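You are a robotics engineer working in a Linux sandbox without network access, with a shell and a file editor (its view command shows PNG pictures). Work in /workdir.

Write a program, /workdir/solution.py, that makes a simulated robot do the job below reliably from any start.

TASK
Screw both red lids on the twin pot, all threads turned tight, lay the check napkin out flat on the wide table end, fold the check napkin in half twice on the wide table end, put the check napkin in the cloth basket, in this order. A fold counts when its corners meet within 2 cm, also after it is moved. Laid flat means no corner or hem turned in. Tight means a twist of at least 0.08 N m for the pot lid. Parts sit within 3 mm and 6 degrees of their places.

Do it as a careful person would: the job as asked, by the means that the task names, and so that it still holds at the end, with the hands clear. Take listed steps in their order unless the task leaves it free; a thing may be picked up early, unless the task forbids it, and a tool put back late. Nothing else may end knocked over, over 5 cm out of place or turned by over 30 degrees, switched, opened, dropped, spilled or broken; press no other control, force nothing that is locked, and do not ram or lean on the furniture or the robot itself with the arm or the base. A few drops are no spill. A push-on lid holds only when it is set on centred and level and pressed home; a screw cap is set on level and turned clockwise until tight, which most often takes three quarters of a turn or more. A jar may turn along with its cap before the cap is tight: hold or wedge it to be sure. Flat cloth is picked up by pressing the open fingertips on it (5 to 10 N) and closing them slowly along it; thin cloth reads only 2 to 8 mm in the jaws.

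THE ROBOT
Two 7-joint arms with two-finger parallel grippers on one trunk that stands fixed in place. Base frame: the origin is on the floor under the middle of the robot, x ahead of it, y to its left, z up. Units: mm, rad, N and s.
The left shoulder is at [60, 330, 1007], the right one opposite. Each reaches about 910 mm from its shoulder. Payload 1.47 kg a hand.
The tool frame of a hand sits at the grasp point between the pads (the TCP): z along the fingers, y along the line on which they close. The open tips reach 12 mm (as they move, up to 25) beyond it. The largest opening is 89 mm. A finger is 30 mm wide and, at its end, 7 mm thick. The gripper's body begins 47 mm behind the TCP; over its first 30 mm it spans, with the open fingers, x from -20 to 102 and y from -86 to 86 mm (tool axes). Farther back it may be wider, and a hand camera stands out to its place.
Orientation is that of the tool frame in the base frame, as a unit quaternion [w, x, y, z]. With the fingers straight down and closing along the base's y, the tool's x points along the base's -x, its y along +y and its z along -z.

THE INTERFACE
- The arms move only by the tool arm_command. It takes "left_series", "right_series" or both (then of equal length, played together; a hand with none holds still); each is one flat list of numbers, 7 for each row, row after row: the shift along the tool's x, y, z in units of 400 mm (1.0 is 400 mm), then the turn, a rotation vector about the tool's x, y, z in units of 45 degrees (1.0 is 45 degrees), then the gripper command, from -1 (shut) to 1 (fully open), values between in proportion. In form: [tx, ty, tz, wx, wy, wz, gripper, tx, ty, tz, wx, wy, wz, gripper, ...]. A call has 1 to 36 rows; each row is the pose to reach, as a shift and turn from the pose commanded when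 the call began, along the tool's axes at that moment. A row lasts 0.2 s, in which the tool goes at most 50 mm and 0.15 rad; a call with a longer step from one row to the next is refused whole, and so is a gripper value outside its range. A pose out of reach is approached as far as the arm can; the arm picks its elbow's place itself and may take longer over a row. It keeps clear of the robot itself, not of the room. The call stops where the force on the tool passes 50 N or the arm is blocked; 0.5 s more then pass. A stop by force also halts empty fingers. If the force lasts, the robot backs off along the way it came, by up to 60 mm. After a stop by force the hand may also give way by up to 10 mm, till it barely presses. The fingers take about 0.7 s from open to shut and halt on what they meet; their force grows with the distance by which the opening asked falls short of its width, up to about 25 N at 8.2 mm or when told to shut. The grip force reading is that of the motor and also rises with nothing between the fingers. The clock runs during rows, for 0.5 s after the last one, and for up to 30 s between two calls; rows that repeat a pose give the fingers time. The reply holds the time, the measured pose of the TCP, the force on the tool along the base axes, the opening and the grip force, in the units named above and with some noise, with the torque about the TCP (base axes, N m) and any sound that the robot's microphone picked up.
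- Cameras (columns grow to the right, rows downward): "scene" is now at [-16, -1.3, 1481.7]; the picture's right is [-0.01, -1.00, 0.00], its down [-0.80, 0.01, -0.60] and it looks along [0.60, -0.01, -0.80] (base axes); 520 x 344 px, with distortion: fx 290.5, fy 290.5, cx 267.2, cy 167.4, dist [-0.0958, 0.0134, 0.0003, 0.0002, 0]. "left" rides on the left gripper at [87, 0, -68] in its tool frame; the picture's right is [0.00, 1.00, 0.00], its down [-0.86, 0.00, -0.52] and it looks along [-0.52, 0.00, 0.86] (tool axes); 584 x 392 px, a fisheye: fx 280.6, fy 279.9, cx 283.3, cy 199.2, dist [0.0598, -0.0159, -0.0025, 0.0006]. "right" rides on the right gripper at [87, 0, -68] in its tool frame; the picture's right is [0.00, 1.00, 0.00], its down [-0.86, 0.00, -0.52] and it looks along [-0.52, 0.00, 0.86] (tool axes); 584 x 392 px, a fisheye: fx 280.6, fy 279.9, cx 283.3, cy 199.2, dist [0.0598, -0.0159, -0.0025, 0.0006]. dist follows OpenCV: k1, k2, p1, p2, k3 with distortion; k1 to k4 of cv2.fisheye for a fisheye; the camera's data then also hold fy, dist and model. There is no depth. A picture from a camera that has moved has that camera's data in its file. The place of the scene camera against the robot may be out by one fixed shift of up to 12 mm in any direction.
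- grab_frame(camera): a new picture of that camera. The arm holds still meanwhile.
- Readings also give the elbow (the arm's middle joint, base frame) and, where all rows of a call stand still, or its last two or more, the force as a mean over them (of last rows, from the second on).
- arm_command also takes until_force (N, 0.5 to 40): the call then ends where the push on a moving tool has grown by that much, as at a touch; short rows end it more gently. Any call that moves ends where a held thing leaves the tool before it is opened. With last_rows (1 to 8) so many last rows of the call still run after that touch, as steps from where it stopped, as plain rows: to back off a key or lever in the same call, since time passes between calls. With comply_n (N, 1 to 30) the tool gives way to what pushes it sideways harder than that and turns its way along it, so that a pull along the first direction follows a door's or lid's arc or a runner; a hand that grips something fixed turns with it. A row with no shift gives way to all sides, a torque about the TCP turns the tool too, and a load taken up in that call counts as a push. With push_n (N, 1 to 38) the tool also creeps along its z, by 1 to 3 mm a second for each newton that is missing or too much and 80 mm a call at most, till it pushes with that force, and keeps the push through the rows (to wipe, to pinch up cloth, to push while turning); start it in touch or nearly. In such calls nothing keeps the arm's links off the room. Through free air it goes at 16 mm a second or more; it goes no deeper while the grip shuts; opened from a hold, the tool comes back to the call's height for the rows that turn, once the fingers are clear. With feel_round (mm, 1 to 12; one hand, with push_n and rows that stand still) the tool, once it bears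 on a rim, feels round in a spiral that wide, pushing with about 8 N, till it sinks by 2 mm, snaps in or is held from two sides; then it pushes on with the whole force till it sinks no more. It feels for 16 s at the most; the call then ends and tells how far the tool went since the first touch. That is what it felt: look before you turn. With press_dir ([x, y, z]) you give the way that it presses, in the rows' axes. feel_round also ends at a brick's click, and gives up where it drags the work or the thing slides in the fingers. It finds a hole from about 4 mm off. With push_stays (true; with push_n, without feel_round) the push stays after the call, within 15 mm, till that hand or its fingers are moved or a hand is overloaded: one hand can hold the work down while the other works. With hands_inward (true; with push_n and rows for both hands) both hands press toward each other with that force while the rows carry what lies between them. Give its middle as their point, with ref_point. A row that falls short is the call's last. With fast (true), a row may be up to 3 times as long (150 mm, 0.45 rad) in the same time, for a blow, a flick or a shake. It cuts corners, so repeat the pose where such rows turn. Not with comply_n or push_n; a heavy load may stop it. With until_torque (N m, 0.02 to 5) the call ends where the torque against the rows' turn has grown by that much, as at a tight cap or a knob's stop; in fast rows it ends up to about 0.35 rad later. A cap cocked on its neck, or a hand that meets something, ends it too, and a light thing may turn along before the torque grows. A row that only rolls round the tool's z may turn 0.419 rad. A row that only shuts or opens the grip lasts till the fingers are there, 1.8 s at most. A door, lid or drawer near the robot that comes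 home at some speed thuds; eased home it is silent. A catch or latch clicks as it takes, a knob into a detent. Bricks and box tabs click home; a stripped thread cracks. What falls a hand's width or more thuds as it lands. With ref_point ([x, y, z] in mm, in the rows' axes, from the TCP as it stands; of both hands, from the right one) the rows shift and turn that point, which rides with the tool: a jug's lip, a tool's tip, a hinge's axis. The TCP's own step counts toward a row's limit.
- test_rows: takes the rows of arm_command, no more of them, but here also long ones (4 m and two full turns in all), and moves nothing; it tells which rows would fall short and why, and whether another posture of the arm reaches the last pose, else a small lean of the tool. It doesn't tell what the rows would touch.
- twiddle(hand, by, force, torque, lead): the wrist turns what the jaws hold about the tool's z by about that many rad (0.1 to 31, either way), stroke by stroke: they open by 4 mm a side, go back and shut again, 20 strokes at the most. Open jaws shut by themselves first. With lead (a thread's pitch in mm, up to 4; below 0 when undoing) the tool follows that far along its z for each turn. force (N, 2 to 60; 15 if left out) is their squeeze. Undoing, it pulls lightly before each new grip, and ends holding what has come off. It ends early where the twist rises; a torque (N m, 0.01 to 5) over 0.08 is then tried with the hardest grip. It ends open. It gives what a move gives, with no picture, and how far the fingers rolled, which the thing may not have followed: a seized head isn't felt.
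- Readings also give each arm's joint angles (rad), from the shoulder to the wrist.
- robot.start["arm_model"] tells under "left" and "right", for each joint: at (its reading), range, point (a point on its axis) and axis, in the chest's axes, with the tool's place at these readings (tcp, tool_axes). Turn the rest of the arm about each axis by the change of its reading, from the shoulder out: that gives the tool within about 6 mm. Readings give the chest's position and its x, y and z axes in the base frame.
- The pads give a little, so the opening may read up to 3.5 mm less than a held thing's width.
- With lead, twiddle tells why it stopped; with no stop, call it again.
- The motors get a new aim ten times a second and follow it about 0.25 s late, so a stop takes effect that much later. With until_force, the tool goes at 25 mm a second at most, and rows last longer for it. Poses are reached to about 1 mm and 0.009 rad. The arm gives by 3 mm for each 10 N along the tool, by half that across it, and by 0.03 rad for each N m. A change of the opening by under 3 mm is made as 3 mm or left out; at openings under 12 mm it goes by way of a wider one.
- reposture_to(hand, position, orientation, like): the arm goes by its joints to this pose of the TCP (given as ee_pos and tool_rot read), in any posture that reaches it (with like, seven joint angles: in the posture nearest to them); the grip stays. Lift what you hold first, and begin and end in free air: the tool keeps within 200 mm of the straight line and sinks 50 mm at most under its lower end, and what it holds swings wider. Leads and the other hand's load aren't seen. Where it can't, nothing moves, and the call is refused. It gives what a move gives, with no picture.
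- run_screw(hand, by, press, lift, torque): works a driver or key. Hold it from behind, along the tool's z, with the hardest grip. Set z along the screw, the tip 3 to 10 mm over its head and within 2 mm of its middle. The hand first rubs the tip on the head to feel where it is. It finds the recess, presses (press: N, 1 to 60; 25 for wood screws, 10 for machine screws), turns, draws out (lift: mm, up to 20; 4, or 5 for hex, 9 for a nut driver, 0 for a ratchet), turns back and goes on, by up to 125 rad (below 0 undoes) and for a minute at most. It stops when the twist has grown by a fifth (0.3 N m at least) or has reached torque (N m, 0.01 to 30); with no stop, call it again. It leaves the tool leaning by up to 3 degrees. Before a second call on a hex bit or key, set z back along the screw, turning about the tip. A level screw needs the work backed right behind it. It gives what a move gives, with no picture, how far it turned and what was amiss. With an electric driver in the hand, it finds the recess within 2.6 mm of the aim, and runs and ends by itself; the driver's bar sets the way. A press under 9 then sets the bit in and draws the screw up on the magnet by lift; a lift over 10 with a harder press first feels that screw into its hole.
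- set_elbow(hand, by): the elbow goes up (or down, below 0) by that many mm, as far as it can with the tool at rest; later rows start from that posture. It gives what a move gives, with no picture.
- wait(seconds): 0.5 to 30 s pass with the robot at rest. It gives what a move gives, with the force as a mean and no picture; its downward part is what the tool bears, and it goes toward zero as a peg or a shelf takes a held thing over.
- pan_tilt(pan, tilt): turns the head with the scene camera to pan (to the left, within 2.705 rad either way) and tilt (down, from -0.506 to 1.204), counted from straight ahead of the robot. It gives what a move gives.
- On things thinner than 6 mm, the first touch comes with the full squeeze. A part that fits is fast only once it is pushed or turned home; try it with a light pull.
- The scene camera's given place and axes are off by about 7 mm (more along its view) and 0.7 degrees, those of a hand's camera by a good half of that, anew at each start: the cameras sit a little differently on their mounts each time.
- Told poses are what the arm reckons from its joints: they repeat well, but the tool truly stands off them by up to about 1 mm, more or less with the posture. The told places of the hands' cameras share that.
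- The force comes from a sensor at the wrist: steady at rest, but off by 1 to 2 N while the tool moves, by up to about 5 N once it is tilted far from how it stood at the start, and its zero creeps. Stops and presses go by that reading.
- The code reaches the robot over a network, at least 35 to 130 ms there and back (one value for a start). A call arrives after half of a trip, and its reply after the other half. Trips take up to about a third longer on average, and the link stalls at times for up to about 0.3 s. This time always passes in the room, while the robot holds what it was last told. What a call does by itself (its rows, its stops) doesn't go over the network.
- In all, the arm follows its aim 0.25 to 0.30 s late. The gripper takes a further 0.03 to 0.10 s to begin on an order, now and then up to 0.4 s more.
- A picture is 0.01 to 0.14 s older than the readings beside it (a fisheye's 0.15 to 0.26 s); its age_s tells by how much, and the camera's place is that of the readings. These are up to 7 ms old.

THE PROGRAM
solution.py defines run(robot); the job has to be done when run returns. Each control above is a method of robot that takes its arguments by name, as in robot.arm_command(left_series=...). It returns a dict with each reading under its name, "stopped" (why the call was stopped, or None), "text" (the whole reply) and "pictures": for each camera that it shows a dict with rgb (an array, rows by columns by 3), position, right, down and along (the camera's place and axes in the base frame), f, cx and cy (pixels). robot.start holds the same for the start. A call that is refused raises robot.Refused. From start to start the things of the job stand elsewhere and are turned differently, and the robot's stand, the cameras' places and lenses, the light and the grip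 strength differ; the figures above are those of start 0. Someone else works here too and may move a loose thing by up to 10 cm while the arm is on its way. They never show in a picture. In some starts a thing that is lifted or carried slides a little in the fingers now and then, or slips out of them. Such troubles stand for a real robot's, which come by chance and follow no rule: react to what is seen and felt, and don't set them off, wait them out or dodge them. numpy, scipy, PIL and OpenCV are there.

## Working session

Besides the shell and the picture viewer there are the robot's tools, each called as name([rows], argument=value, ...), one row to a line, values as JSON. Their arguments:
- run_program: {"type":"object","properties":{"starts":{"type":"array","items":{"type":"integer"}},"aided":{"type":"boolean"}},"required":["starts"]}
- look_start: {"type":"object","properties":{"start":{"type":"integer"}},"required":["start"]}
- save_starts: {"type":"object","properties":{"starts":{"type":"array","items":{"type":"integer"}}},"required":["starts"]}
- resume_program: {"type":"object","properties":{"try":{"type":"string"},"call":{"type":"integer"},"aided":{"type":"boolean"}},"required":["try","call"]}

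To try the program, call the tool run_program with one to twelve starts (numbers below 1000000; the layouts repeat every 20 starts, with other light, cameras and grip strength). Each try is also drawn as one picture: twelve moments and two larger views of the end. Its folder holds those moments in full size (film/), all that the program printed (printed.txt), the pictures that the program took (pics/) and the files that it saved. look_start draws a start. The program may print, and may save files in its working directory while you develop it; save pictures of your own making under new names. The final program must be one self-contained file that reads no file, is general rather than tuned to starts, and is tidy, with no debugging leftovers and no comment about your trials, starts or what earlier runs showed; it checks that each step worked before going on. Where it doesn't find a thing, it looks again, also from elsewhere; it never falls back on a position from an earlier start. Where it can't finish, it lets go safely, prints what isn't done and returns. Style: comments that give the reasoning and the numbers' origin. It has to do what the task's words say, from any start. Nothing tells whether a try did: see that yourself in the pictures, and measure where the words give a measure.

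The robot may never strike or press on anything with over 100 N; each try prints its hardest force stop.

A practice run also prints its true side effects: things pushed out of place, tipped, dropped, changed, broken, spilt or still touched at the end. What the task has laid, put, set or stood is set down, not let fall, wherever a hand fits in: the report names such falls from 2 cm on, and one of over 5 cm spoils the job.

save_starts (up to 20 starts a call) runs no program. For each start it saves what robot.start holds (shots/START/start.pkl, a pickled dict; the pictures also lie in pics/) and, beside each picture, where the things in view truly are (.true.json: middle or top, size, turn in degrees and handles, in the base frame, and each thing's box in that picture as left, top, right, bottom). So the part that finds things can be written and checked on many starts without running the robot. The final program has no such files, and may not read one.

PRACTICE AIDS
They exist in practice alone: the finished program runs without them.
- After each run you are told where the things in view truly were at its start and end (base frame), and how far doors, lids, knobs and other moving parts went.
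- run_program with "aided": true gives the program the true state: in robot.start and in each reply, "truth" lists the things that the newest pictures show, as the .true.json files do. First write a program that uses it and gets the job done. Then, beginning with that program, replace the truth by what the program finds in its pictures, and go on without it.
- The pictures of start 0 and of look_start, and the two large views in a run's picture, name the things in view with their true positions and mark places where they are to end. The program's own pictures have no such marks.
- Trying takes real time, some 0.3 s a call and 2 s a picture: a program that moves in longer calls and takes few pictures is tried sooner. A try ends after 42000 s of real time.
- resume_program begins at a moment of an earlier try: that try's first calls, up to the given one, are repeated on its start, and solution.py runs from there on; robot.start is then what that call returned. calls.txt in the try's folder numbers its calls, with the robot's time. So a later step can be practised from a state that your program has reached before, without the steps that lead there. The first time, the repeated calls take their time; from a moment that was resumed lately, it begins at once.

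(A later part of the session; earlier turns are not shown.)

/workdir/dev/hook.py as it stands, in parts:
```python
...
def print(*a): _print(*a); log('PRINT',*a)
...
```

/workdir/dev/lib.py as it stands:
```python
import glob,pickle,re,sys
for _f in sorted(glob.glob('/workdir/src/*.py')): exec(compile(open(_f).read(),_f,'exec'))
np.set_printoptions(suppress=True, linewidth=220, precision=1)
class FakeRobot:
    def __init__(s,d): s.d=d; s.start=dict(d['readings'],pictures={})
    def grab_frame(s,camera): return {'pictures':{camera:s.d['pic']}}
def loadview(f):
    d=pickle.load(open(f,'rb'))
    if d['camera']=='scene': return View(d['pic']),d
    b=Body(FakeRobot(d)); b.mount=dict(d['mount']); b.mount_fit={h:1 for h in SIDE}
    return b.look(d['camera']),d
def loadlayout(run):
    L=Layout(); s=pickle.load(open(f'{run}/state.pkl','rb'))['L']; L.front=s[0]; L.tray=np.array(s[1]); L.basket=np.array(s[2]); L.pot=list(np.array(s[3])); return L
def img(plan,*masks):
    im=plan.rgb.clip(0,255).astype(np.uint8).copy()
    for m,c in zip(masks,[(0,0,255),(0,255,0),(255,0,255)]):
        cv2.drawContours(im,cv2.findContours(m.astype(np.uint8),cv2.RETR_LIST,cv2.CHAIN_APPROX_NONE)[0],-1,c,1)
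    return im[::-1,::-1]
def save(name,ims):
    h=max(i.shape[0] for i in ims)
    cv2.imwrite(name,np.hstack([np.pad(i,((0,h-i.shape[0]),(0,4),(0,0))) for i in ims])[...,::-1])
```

run_program(starts=[248,249,250,251,252,253,254,255,256,257,258,259])

```text
start 248: the program ran to its end; ended at 1521 s after 617 calls; force stops 0; side effects: none; picture: runs/116_start248/film.png
truly, at the start (base frame, mm): twin pot middle [582.0, -296.0, 759.0], turned -85.0 degrees; pot lid middle [474.0, -259.0, 731.0], turned -85.0 degrees; pot lid middle [481.0, -349.0, 731.0], turned -85.0 degrees; check napkin middle [581.0, 20.0, 739.0], its own corners [[518.0, 74.0, 724.0], [560.0, -60.0, 731.0], [533.0, -91.0, 738.0], [625.0, 94.0, 721.0]], 30% lying open; wide table end top [565.0, 0.0, 720.0], turned 90.0 degrees; cloth basket top [516.0, 438.0, 724.0], turned -93.0 degrees; pot tray middle [528.0, -300.0, 726.0], turned -85.0 degrees; cloth basket middle [516.0, 438.0, 737.0], turned -93.0 degrees
truly, at the end (base frame, mm): twin pot middle [586.0, -297.0, 759.0], turned -87.0 degrees; pot lid middle [584.0, -256.0, 790.0], turned -86.0 degrees; pot lid middle [588.0, -338.0, 790.0], turned -87.0 degrees; check napkin middle [505.0, 438.0, 727.0], its own corners [[560.0, 335.0, 726.0], [557.0, 332.0, 728.0], [557.0, 332.0, 740.0], [564.0, 335.0, 726.0]], 26% lying open; wide table end top [565.0, 0.0, 720.0], turned 90.0 degrees; cloth basket top [516.0, 438.0, 724.0], turned -93.0 degrees; cloth basket middle [516.0, 438.0, 737.0], turned -93.0 degrees; dish cloth middle [481.0, -601.0, 723.0], its own corners [[544.0, -657.0, 721.0], [545.0, -650.0, 723.0], [542.0, -650.0, 724.0], [539.0, -655.0, 725.0]], 27% lying open; pot tray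 middle [529.0, -300.0, 726.0], turned -86.0 degrees; food container middle [660.0, -590.0, 746.0], turned 94.0 degrees; pastry brush middle [695.0, 540.0, 726.0], turned -94.0 degrees
napkin: found no long hem
napkin: the far hand holds the upper layer only
napkin: after the second fold the corners lie some 21 mm apart
done

start 249: the program ran to its end; ended at 469 s after 193 calls; force stops 0; side effects: none; picture: runs/116_start249/film.png
truly, at the start (base frame, mm): twin pot middle [683.0, -279.0, 759.0], turned -107.0 degrees; pot lid middle [595.0, -206.0, 731.0], turned -107.0 degrees; pot lid middle [569.0, -292.0, 731.0], turned -107.0 degrees; check napkin middle [681.0, 71.0, 739.0], its own corners [[618.0, 124.0, 724.0], [660.0, -10.0, 731.0], [633.0, -40.0, 738.0], [725.0, 144.0, 721.0]], 30% lying open; wide table end top [665.0, 50.0, 720.0], turned 90.0 degrees; cloth basket top [616.0, 481.0, 724.0], turned -97.0 degrees; dish cloth middle [581.0, -551.0, 723.0], its own corners [[644.0, -607.0, 721.0], [645.0, -600.0, 723.0], [642.0, -600.0, 724.0], [639.0, -605.0, 725.0]], 27% lying open; food container middle [760.0, -540.0, 746.0], turned 94.0 degrees; cloth basket middle [616.0, 481.0, 737.0], turned -97.0 degrees
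truly, at the end (base frame, mm): twin pot middle [687.0, -277.0, 759.0], turned -111.0 degrees; pot lid middle [702.0, -238.0, 790.0], turned -109.0 degrees; pot lid middle [672.0, -315.0, 790.0], turned -111.0 degrees; check napkin middle [610.0, 478.0, 726.0], its own corners [[661.0, 370.0, 728.0], [661.0, 371.0, 729.0], [658.0, 370.0, 731.0], [662.0, 372.0, 727.0]], 26% lying open; wide table end top [665.0, 50.0, 720.0], turned 90.0 degrees; cloth basket top [616.0, 481.0, 724.0], turned -97.0 degrees; dish cloth middle [581.0, -551.0, 723.0], its own corners [[644.0, -607.0, 721.0], [645.0, -600.0, 723.0], [642.0, -600.0, 724.0], [639.0, -605.0, 725.0]], 27% lying open; cloth basket middle [616.0, 481.0, 737.0], turned -97.0 degrees; pot tray middle [633.0, -263.0, 726.0], turned -107.0 degrees
done

start 250: the program ran to its end; ended at 417 s after 188 calls; force stops 0; side effects: none; picture: runs/116_start250/film.png
truly, at the start (base frame, mm): twin pot middle [587.0, -313.0, 759.0], turned -79.0 degrees; pot lid middle [475.0, -290.0, 731.0], turned -79.0 degrees; pot lid middle [493.0, -378.0, 731.0], turned -79.0 degrees; check napkin middle [581.0, 20.0, 739.0], its own corners [[518.0, 74.0, 724.0], [560.0, -60.0, 731.0], [533.0, -91.0, 738.0], [625.0, 94.0, 721.0]], 30% lying open; wide table end top [565.0, 0.0, 720.0], turned 90.0 degrees; cloth basket top [530.0, 392.0, 724.0], turned -89.0 degrees; pot tray middle [533.0, -324.0, 726.0], turned -79.0 degrees; cloth basket middle [530.0, 392.0, 737.0], turned -89.0 degrees
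truly, at the end (base frame, mm): twin pot middle [594.0, -316.0, 759.0], turned -81.0 degrees; pot lid middle [587.0, -275.0, 790.0], turned -80.0 degrees; pot lid middle [600.0, -356.0, 790.0], turned -84.0 degrees; check napkin middle [522.0, 391.0, 726.0], its own corners [[584.0, 291.0, 728.0], [585.0, 289.0, 728.0], [583.0, 287.0, 730.0], [584.0, 291.0, 727.0]], 26% lying open; wide table end top [565.0, 0.0, 720.0], turned 90.0 degrees; cloth basket top [530.0, 392.0, 724.0], turned -89.0 degrees; cloth basket middle [530.0, 392.0, 737.0], turned -89.0 degrees; dish cloth middle [481.0, -601.0, 723.0], its own corners [[544.0, -657.0, 721.0], [545.0, -650.0, 723.0], [542.0, -650.0, 724.0], [539.0, -655.0, 725.0]], 27% lying open; pot tray middle [535.0, -324.0, 726.0], turned -79.0 degrees; food container middle [660.0, -590.0, 746.0], turned 94.0 degrees; pastry brush middle [695.0, 540.0, 726.0], turned -94.0 degrees
done

start 251: the program ran to its end; ended at 2726 s after 1032 calls; force stops 0; side effects: none; picture: runs/116_start251/film.png
truly, at the start (base frame, mm): twin pot middle [638.0, -282.0, 759.0], turned -86.0 degrees; pot lid middle [531.0, -244.0, 731.0], turned -86.0 degrees; pot lid middle [536.0, -334.0, 731.0], turned -86.0 degrees; check napkin middle [631.0, 20.0, 739.0], its own corners [[568.0, 74.0, 724.0], [610.0, -60.0, 731.0], [583.0, -90.0, 738.0], [675.0, 94.0, 721.0]], 30% lying open; wide table end top [615.0, 0.0, 720.0], turned 90.0 degrees; cloth basket top [590.0, 350.0, 724.0], turned -92.0 degrees; cloth basket middle [590.0, 350.0, 737.0], turned -92.0 degrees; pot tray middle [583.0, -286.0, 726.0], turned -86.0 degrees
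truly, at the end (base frame, mm): twin pot middle [647.0, -294.0, 759.0], turned -86.0 degrees; pot lid middle [644.0, -253.0, 790.0], turned -86.0 degrees; pot lid middle [649.0, -335.0, 790.0], turned -104.0 degrees; check napkin middle [587.0, 384.0, 728.0], its own corners [[654.0, 285.0, 727.0], [650.0, 289.0, 732.0], [657.0, 286.0, 727.0], [640.0, 284.0, 729.0]], 25% lying open; wide table end top [615.0, 0.0, 720.0], turned 90.0 degrees; cloth basket top [594.0, 386.0, 724.0], turned -90.0 degrees; dish cloth middle [531.0, -601.0, 723.0], its own corners [[594.0, -657.0, 721.0], [595.0, -650.0, 723.0], [592.0, -650.0, 724.0], [589.0, -655.0, 725.0]], 27% lying open; cloth basket middle [594.0, 386.0, 737.0], turned -90.0 degrees; pot tray middle [588.0, -300.0, 726.0], turned -85.0 degrees
napkin: the napkin doesn't come to lie flat
napkin: the napkin doesn't come to lie flat
done

start 252: the program ran to its end; ended at 523 s after 237 calls; force stops 0; side effects: none; picture: runs/116_start252/film.png
truly, at the start (base frame, mm): twin pot middle [591.0, -294.0, 759.0], turned -93.0 degrees; pot lid middle [488.0, -244.0, 731.0], turned -93.0 degrees; pot lid middle [484.0, -334.0, 731.0], turned -93.0 degrees; check napkin middle [581.0, 20.0, 739.0], its own corners [[518.0, 74.0, 724.0], [560.0, -60.0, 731.0], [533.0, -91.0, 738.0], [625.0, 94.0, 721.0]], 30% lying open; wide table end top [565.0, 0.0, 720.0], turned 90.0 degrees; cloth basket top [530.0, 357.0, 724.0], turned -83.0 degrees; dish cloth middle [481.0, -601.0, 723.0], its own corners [[544.0, -657.0, 721.0], [545.0, -650.0, 723.0], [542.0, -650.0, 724.0], [539.0, -655.0, 725.0]], 27% lying open; food container middle [660.0, -590.0, 746.0], turned 94.0 degrees; cloth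 basket middle [530.0, 357.0, 737.0], turned -83.0 degrees
truly, at the end (base frame, mm): twin pot middle [594.0, -294.0, 759.0], turned -94.0 degrees; pot lid middle [597.0, -253.0, 790.0], turned -94.0 degrees; pot lid middle [591.0, -335.0, 790.0], turned -94.0 degrees; check napkin middle [524.0, 391.0, 726.0], its own corners [[601.0, 298.0, 730.0], [596.0, 298.0, 730.0], [595.0, 296.0, 734.0], [599.0, 300.0, 728.0]], 26% lying open; wide table end top [565.0, 0.0, 720.0], turned 90.0 degrees; cloth basket top [525.0, 394.0, 724.0], turned -85.0 degrees; cloth basket middle [525.0, 394.0, 737.0], turned -85.0 degrees; dish cloth middle [481.0, -601.0, 723.0], its own corners [[544.0, -657.0, 721.0], [545.0, -650.0, 723.0], [542.0, -650.0, 724.0], [539.0, -655.0, 725.0]], 27% lying open; pot tray middle [538.0, -291.0, 726.0], turned -93.0 degrees; food container middle [660.0, -590.0, 746.0], turned 94.0 degrees; pastry brush middle [695.0, 540.0, 726.0], turned -94.0 degrees
lids: the lid is not in the fingers
lids: the lid has slid in the fingers
lids: a finger landed on something
lids: a finger landed on something
done

start 253: the program ran to its end; ended at 748 s after 308 calls; force stops 0; side effects: none; picture: runs/116_start253/film.png
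truly, at the start (base frame, mm): twin pot middle [536.0, -323.0, 759.0], turned -87.0 degrees; pot lid middle [429.0, -284.0, 731.0], turned -87.0 degrees; pot lid middle [434.0, -374.0, 731.0], turned -87.0 degrees; check napkin middle [531.0, 20.0, 739.0], its own corners [[468.0, 74.0, 724.0], [510.0, -60.0, 731.0], [483.0, -91.0, 738.0], [575.0, 94.0, 721.0]], 30% lying open; wide table end top [515.0, 0.0, 720.0], turned 90.0 degrees; cloth basket top [476.0, 331.0, 724.0], turned -88.0 degrees; cloth basket middle [476.0, 331.0, 737.0], turned -88.0 degrees; pot tray middle [481.0, -326.0, 726.0], turned -87.0 degrees
truly, at the end (base frame, mm): twin pot middle [541.0, -322.0, 759.0], turned -88.0 degrees; pot lid middle [540.0, -281.0, 790.0], turned -102.0 degrees; pot lid middle [543.0, -363.0, 790.0], turned -89.0 degrees; check napkin middle [467.0, 363.0, 727.0], its own corners [[535.0, 262.0, 732.0], [509.0, 289.0, 741.0], [527.0, 265.0, 731.0], [534.0, 265.0, 730.0]], 26% lying open; wide table end top [515.0, 0.0, 720.0], turned 90.0 degrees; cloth basket top [473.0, 364.0, 724.0], turned -89.0 degrees; cloth basket middle [473.0, 364.0, 737.0], turned -89.0 degrees; pot tray middle [484.0, -326.0, 726.0], turned -87.0 degrees; dish cloth middle [431.0, -601.0, 723.0], its own corners [[494.0, -657.0, 721.0], [495.0, -650.0, 723.0], [492.0, -650.0, 724.0], [489.0, -655.0, 725.0]], 27% lying open; food container middle [610.0, -590.0, 746.0], turned 94.0 degrees; pastry brush middle [645.0, 540.0, 726.0], turned -94.0 degrees
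napkin: the far hand holds the upper layer only
done

start 254: the program ran to its end; ended at 693 s after 295 calls; force stops 0; side effects: none; picture: runs/116_start254/film.png
truly, at the start (base frame, mm): twin pot middle [640.0, -285.0, 759.0], turned -87.0 degrees; pot lid middle [533.0, -245.0, 731.0], turned -87.0 degrees; pot lid middle [537.0, -335.0, 731.0], turned -87.0 degrees; check napkin middle [631.0, 20.0, 739.0], its own corners [[568.0, 74.0, 724.0], [610.0, -60.0, 731.0], [583.0, -91.0, 738.0], [675.0, 94.0, 721.0]], 30% lying open; wide table end top [615.0, 0.0, 720.0], turned 90.0 degrees; cloth basket top [589.0, 376.0, 724.0], turned -87.0 degrees; pot tray middle [585.0, -287.0, 726.0], turned -87.0 degrees; cloth basket middle [589.0, 376.0, 737.0], turned -87.0 degrees
truly, at the end (base frame, mm): twin pot middle [644.0, -283.0, 759.0], turned -89.0 degrees; pot lid middle [644.0, -242.0, 790.0], turned -88.0 degrees; pot lid middle [645.0, -324.0, 790.0], turned -89.0 degrees; check napkin middle [584.0, 395.0, 726.0], its own corners [[648.0, 295.0, 728.0], [649.0, 296.0, 732.0], [649.0, 297.0, 733.0], [648.0, 295.0, 727.0]], 26% lying open; wide table end top [615.0, 0.0, 720.0], turned 90.0 degrees; cloth basket top [587.0, 397.0, 724.0], turned -88.0 degrees; cloth basket middle [587.0, 397.0, 737.0], turned -88.0 degrees; dish cloth middle [531.0, -601.0, 723.0], its own corners [[594.0, -657.0, 721.0], [595.0, -650.0, 723.0], [592.0, -650.0, 724.0], [589.0, -655.0, 725.0]], 27% lying open; pot tray middle [587.0, -287.0, 726.0], turned -88.0 degrees
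napkin: stopped in row 12 (right hand): the held thing left the tool; the commanded pose is now the measured one
done

start 255: the program ran to its end; ended at 1019 s after 403 calls; force stops 0; side effects: none; picture: runs/116_start255/film.png
truly, at the start (base frame, mm): twin pot middle [638.0, -286.0, 759.0], turned -85.0 degrees; pot lid middle [529.0, -250.0, 731.0], turned -85.0 degrees; pot lid middle [537.0, -340.0, 731.0], turned -85.0 degrees; check napkin middle [631.0, 20.0, 739.0], its own corners [[568.0, 74.0, 724.0], [610.0, -60.0, 731.0], [583.0, -91.0, 738.0], [675.0, 94.0, 721.0]], 30% lying open; wide table end top [615.0, 0.0, 720.0], turned 90.0 degrees; cloth basket top [571.0, 359.0, 724.0], turned -87.0 degrees; cloth basket middle [571.0, 359.0, 737.0], turned -87.0 degrees; pot tray middle [583.0, -291.0, 726.0], turned -85.0 degrees
truly, at the end (base frame, mm): twin pot middle [640.0, -285.0, 759.0], turned -85.0 degrees; pot lid middle [637.0, -245.0, 790.0], turned -86.0 degrees; pot lid middle [644.0, -326.0, 790.0], turned -87.0 degrees; check napkin middle [568.0, 396.0, 727.0], its own corners [[637.0, 297.0, 727.0], [636.0, 299.0, 726.0], [642.0, 306.0, 725.0], [636.0, 300.0, 728.0]], 26% lying open; wide table end top [615.0, 0.0, 720.0], turned 90.0 degrees; cloth basket top [568.0, 395.0, 724.0], turned -89.0 degrees; cloth basket middle [568.0, 395.0, 737.0], turned -89.0 degrees; dish cloth middle [531.0, -601.0, 723.0], its own corners [[594.0, -657.0, 721.0], [595.0, -650.0, 723.0], [592.0, -650.0, 724.0], [589.0, -655.0, 725.0]], 27% lying open; pot tray middle [586.0, -290.0, 726.0], turned -85.0 degrees
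lids: the lid has slid in the fingers
napkin: found no long hem
done

start 256: the program ran to its end; ended at 813 s after 330 calls; force stops 0; side effects: none; picture: runs/116_start256/film.png
truly, at the start (base frame, mm): twin pot middle [533.0, -192.0, 759.0], turned -85.0 degrees; pot lid middle [425.0, -155.0, 731.0], turned -85.0 degrees; pot lid middle [432.0, -245.0, 731.0], turned -85.0 degrees; check napkin middle [531.0, 120.0, 739.0], its own corners [[468.0, 174.0, 724.0], [510.0, 40.0, 731.0], [483.0, 9.0, 738.0], [575.0, 194.0, 721.0]], 30% lying open; wide table end top [515.0, 100.0, 720.0], turned 90.0 degrees; cloth basket top [443.0, 497.0, 724.0], turned -91.0 degrees; pot tray middle [478.0, -196.0, 726.0], turned -85.0 degrees; cloth basket middle [443.0, 497.0, 737.0], turned -91.0 degrees
truly, at the end (base frame, mm): twin pot middle [535.0, -190.0, 759.0], turned -86.0 degrees; pot lid middle [532.0, -149.0, 790.0], turned -89.0 degrees; pot lid middle [538.0, -231.0, 790.0], turned -87.0 degrees; check napkin middle [442.0, 498.0, 726.0], its own corners [[510.0, 400.0, 725.0], [506.0, 398.0, 737.0], [509.0, 397.0, 733.0], [508.0, 399.0, 732.0]], 25% lying open; wide table end top [515.0, 100.0, 720.0], turned 90.0 degrees; cloth basket top [443.0, 497.0, 724.0], turned -91.0 degrees; cloth basket middle [443.0, 497.0, 737.0], turned -91.0 degrees; dish cloth middle [431.0, -501.0, 723.0], its own corners [[494.0, -557.0, 721.0], [495.0, -550.0, 723.0], [492.0, -550.0, 724.0], [489.0, -555.0, 725.0]], 27% lying open; food container middle [610.0, -490.0, 746.0], turned 94.0 degrees; pot tray middle [480.0, -195.0, 726.0], turned -86.0 degrees; pastry brush middle [645.0, 640.0, 726.0], turned -94.0 degrees
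lids: the lid has slid in the fingers
napkin: a corner's tip stays curled; turning it over
napkin: stopped in row 3 (right hand): the held thing left the tool; the commanded pose is now the measured one
done

start 257: the program ran to its end; ended at 451 s after 189 calls; force stops 0; side effects: none; picture: runs/116_start257/film.png
truly, at the start (base frame, mm): twin pot middle [642.0, -302.0, 759.0], turned -83.0 degrees; pot lid middle [533.0, -270.0, 731.0], turned -83.0 degrees; pot lid middle [544.0, -360.0, 731.0], turned -83.0 degrees; check napkin middle [631.0, 20.0, 739.0], its own corners [[568.0, 74.0, 724.0], [610.0, -60.0, 731.0], [583.0, -90.0, 738.0], [675.0, 94.0, 721.0]], 30% lying open; wide table end top [615.0, 0.0, 720.0], turned 90.0 degrees; cloth basket top [578.0, 404.0, 724.0], turned -100.0 degrees; cloth basket middle [578.0, 404.0, 737.0], turned -100.0 degrees; pot tray middle [588.0, -309.0, 726.0], turned -83.0 degrees; pastry brush middle [745.0, 540.0, 726.0], turned -94.0 degrees
truly, at the end (base frame, mm): twin pot middle [646.0, -303.0, 759.0], turned -84.0 degrees; pot lid middle [642.0, -262.0, 790.0], turned -84.0 degrees; pot lid middle [650.0, -343.0, 790.0], turned -84.0 degrees; check napkin middle [571.0, 406.0, 726.0], its own corners [[613.0, 295.0, 728.0], [612.0, 294.0, 729.0], [611.0, 294.0, 732.0], [612.0, 296.0, 727.0]], 26% lying open; wide table end top [615.0, 0.0, 720.0], turned 90.0 degrees; cloth basket top [578.0, 404.0, 724.0], turned -100.0 degrees; cloth basket middle [578.0, 404.0, 737.0], turned -100.0 degrees; dish cloth middle [531.0, -601.0, 723.0], its own corners [[594.0, -657.0, 721.0], [595.0, -650.0, 723.0], [592.0, -650.0, 724.0], [589.0, -655.0, 725.0]], 27% lying open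; pot tray middle [590.0, -309.0, 726.0], turned -83.0 degrees
done

start 258: the program ran to its end; ended at 490 s after 211 calls; force stops 0; side effects: none; picture: runs/116_start258/film.png
truly, at the start (base frame, mm): twin pot middle [635.0, -241.0, 759.0], turned -77.0 degrees; pot lid middle [522.0, -220.0, 731.0], turned -77.0 degrees; pot lid middle [543.0, -308.0, 731.0], turned -77.0 degrees; check napkin middle [631.0, 70.0, 739.0], its own corners [[568.0, 124.0, 724.0], [610.0, -10.0, 731.0], [583.0, -40.0, 738.0], [675.0, 144.0, 721.0]], 30% lying open; wide table end top [615.0, 50.0, 720.0], turned 90.0 degrees; cloth basket top [560.0, 464.0, 724.0], turned -91.0 degrees; dish cloth middle [531.0, -551.0, 723.0], its own corners [[594.0, -607.0, 721.0], [595.0, -600.0, 723.0], [592.0, -600.0, 724.0], [589.0, -605.0, 725.0]], 27% lying open; food container middle [710.0, -540.0, 746.0], turned 94.0 degrees; cloth basket middle [560.0, 464.0, 737.0], turned -91.0 degrees
truly, at the end (base frame, mm): twin pot middle [640.0, -240.0, 759.0], turned -78.0 degrees; pot lid middle [631.0, -200.0, 790.0], turned -78.0 degrees; pot lid middle [648.0, -280.0, 790.0], turned -78.0 degrees; check napkin middle [554.0, 464.0, 726.0], its own corners [[615.0, 363.0, 729.0], [614.0, 362.0, 730.0], [613.0, 361.0, 735.0], [615.0, 362.0, 729.0]], 26% lying open; wide table end top [615.0, 50.0, 720.0], turned 90.0 degrees; cloth basket top [560.0, 464.0, 724.0], turned -91.0 degrees; cloth basket middle [560.0, 464.0, 737.0], turned -91.0 degrees; dish cloth middle [531.0, -551.0, 723.0], its own corners [[594.0, -607.0, 721.0], [595.0, -600.0, 723.0], [592.0, -600.0, 724.0], [589.0, -605.0, 725.0]], 27% lying open; pot tray middle [584.0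, -253.0, 726.0], turned -77.0 degrees; food container middle [710.0, -540.0, 746.0], turned 94.0 degrees
done

start 259: the program ran to its end; ended at 780 s after 324 calls; force stops 0; side effects: none; picture: runs/116_start259/film.png
truly, at the start (base frame, mm): twin pot middle [590.0, -360.0, 759.0], turned -90.0 degrees; pot lid middle [485.0, -315.0, 731.0], turned -90.0 degrees; pot lid middle [485.0, -405.0, 731.0], turned -90.0 degrees; check napkin middle [581.0, -30.0, 739.0], its own corners [[518.0, 24.0, 724.0], [560.0, -110.0, 731.0], [533.0, -141.0, 738.0], [625.0, 44.0, 721.0]], 30% lying open; wide table end top [565.0, -50.0, 720.0], turned 90.0 degrees; cloth basket top [511.0, 367.0, 724.0], turned -84.0 degrees; cloth basket middle [511.0, 367.0, 737.0], turned -84.0 degrees; pot tray middle [535.0, -360.0, 726.0], turned -90.0 degrees
truly, at the end (base frame, mm): twin pot middle [596.0, -361.0, 759.0], turned -92.0 degrees; pot lid middle [597.0, -320.0, 790.0], turned -90.0 degrees; pot lid middle [594.0, -402.0, 790.0], turned -92.0 degrees; check napkin middle [509.0, 365.0, 727.0], its own corners [[581.0, 273.0, 738.0], [582.0, 273.0, 725.0], [584.0, 272.0, 732.0], [583.0, 275.0, 738.0]], 26% lying open; wide table end top [565.0, -50.0, 720.0], turned 90.0 degrees; cloth basket top [511.0, 367.0, 724.0], turned -84.0 degrees; cloth basket middle [511.0, 367.0, 737.0], turned -84.0 degrees; pot tray middle [537.0, -360.0, 726.0], turned -90.0 degrees; dish cloth middle [481.0, -651.0, 723.0], its own corners [[544.0, -707.0, 721.0], [545.0, -700.0, 723.0], [542.0, -700.0, 724.0], [539.0, -705.0, 725.0]], 27% lying open; pastry brush middle [695.0, 490.0, 726.0], turned -94.0 degrees; food container middle [660.0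, -640.0, 746.0], turned 94.0 degrees
napkin: found no long hem
done
```

```bash
cd /workdir; python3 - <<'EOF'
import numpy as np
C={248:[[560,335,726],[557,332,728],[557,332,740],[564,335,726]],249:[[661,370,728],[661,371,729],[658,370,731],[662,372,727]],250:[[584,291,728],[585,289,728],[583,287,730],[584,291,727]],251:[[654,285,727],[650,289,732],[657,286,727],[640,284,729]],252:[[601,298,730],[596,298,730],[595,296,734],[599,300,728]],253:[[535,262,732],[509,289,741],[527,265,731],[534,265,730]],254:[[648,295,728],[649,296,732],[649,297,733],[648,295,727]],255:[[637,297,727],[636,299,726],[642,306,725],[636,300,728]],256:[[510,400,725],[506,398,737],[509,397,733],[508,399,732]],257:[[613,295,728],[612,294,729],[611,294,732],[612,296,727]],258:[[615,363,729],[614,362,730],[613,361,735],[615,362,729]],259:[[581,273,738],[582,273,725],[584,272,732],[583,275,738]]}
for s,c in C.items():
    c=np.array(c); print(s,np.linalg.norm(c[:,None]-c,axis=2).max().round(1))
EOF
cat dev/stages.py; python3 dev/tips.py 116 248 249 250 251 252 253 254 255 256 257 258 259; python3 dev/stages.py 116; ls runs/116_start253 runs/116_start253/pics | tail -40
```

```text
248 15.9
249 6.0
250 5.1
251 17.2
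252 8.2
253 38.5
254 6.4
255 10.5
256 12.8
257 5.5
258 6.6
259 13.2
exec(open('/workdir/dev/lib.py').read())
import json
from PIL import Image
def view(f):
    p=json.load(open(f[:-3]+'json')); p['rgb']=np.array(Image.open(f).convert('RGB')); return View(p)
def nap(v,half):
    aim=v.place+v.axes[2]*(TABLE_Z-v.place[2])/v.axes[2][2]
    n=Napkin(without_floor(Plan(v,aim[:2],(330,400),TABLE_Z+2,2.0)))
    return Napkin(without_floor(Plan(v,n.middle,half)))
rows=[]
for run in sorted(glob.glob(f'runs/{sys.argv[1]}*')):
    fs=sorted(glob.glob(run+'/pics/*.png'),key=lambda f:int(f.split('/')[-1].split('_')[0])); ims=[]; s=run[-3:]
    for k,half,name in ((-11,(170,235),'flat'),(-9,(170,235),'strip'),(-5,(170,135),'packet')):
        try:
            n=nap(view(fs[k]),half); c=n.corners(); s+=f' | {name} {side_lengths(c).round().astype(int).tolist()}'
            if name=='flat': s+=f' area {n.area/LONG/SHORT:.2f} gaps {n.corner_gaps().round().astype(int).tolist()}'
            im=np.ascontiguousarray(img(n.plan)); im=cv2.resize(im,(2*half[1]+1,2*half[0]+1))
        except Setback as e: im=np.zeros((2*half[0]+1,2*half[1]+1,3),np.uint8); s+=f' {e}'
        cv2.putText(im,run[-3:]+' '+name,(4,16),0,0.55,(255,255,255),1); ims.append(im)
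    print(s); rows.append(np.hstack(ims))
for i in range(0,len(rows),6):
    part=rows[i:i+6]; part+= [np.zeros_like(rows[0])]*(6-len(part))
    sheet=np.vstack([np.hstack(part[j:j+2]) for j in range(0,6,2)])
    cv2.imwrite(f'/tmp/stages{i//6}.png',cv2.resize(sheet,None,fx=0.8,fy=0.8,interpolation=cv2.INTER_AREA)[...,::-1])
248 the napkin is not in view | strip [416, 137, 422, 142] | packet [207, 141, 211, 137]
249 | flat [414, 271, 416, 275] area 1.02 gaps [3, 2, 3, 5] | strip [413, 139, 419, 138] | packet [211, 141, 210, 138]
250 | flat [414, 270, 414, 277] area 1.02 gaps [5, 2, 3, 5] | strip [417, 137, 420, 141] | packet [213, 141, 213, 138]
251 | flat [409, 262, 413, 253] area 0.96 gaps [1, 1, 1, 2] | strip [407, 140, 423, 130] | packet [206, 139, 210, 135]
252 | flat [408, 269, 413, 271] area 1.00 gaps [2, 1, 4, 5] | strip [407, 135, 414, 137] | packet [214, 146, 217, 142]
253 | flat [411, 274, 412, 274] area 1.01 gaps [7, 3, 3, 5] | strip [409, 137, 416, 137] | packet [206, 140, 207, 138]
254 | flat [410, 272, 415, 270] area 1.01 gaps [2, 2, 1, 4] | strip [413, 139, 417, 141] | packet [212, 139, 213, 141]
255 | flat [406, 270, 410, 267] area 0.99 gaps [1, 0, 6, 3] | strip [409, 139, 418, 136] | packet [211, 148, 213, 139]
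256 | flat [409, 271, 413, 272] area 1.01 gaps [2, 1, 3, 3] | strip [411, 137, 417, 136] | packet [207, 136, 212, 140]
257 | flat [413, 271, 413, 274] area 1.01 gaps [3, 2, 2, 5] | strip [412, 135, 416, 139] | packet [207, 140, 208, 134]
258 | flat [422, 280, 426, 278] area 1.06 gaps [4, 1, 2, 4] | strip [424, 141, 432, 143] | packet [215, 145, 216, 143]
259 | flat [406, 272, 417, 270] area 1.00 gaps [4, 2, 5, 6] | strip [402, 140, 423, 136] | packet [210, 141, 217, 137]
239_left.json
239_left.png
247_scene.json
247_scene.png
251_right.json
251_right.png
260_right.json
260_right.png
267_scene.json
267_scene.png
273_right.json
273_right.png
279_right.json
279_right.png
281_right.json
281_right.png
284_right.json
284_right.png
296_right.json
296_right.png
299_right.json
299_right.png
313_right.json
313_right.png
316_right.json
316_right.png
320_left.json
320_left.png
321_right.json
321_right.png
336_left.json
336_left.png
339_left.json
339_left.png
342_left.json
342_left.png
351_left.json
351_left.png
353_left.json
353_left.pngTraceback (most recent call last):
  File "/workdir/dev/tips.py", line 16, in <module>
    v=view(fs[k]); n=nap(v,(170,235)); c=n.corners()
                     ~~~^^^^^^^^^^^^^
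  File "/workdir/dev/tips.py", line 9, in nap
    return Napkin(without_floor(Plan(v,n.middle,half)))
  File "/workdir/src/50_napvision.py", line 15, in __init__
    raise Setback("the napkin is not in view")
Setback: the napkin is not in view
```

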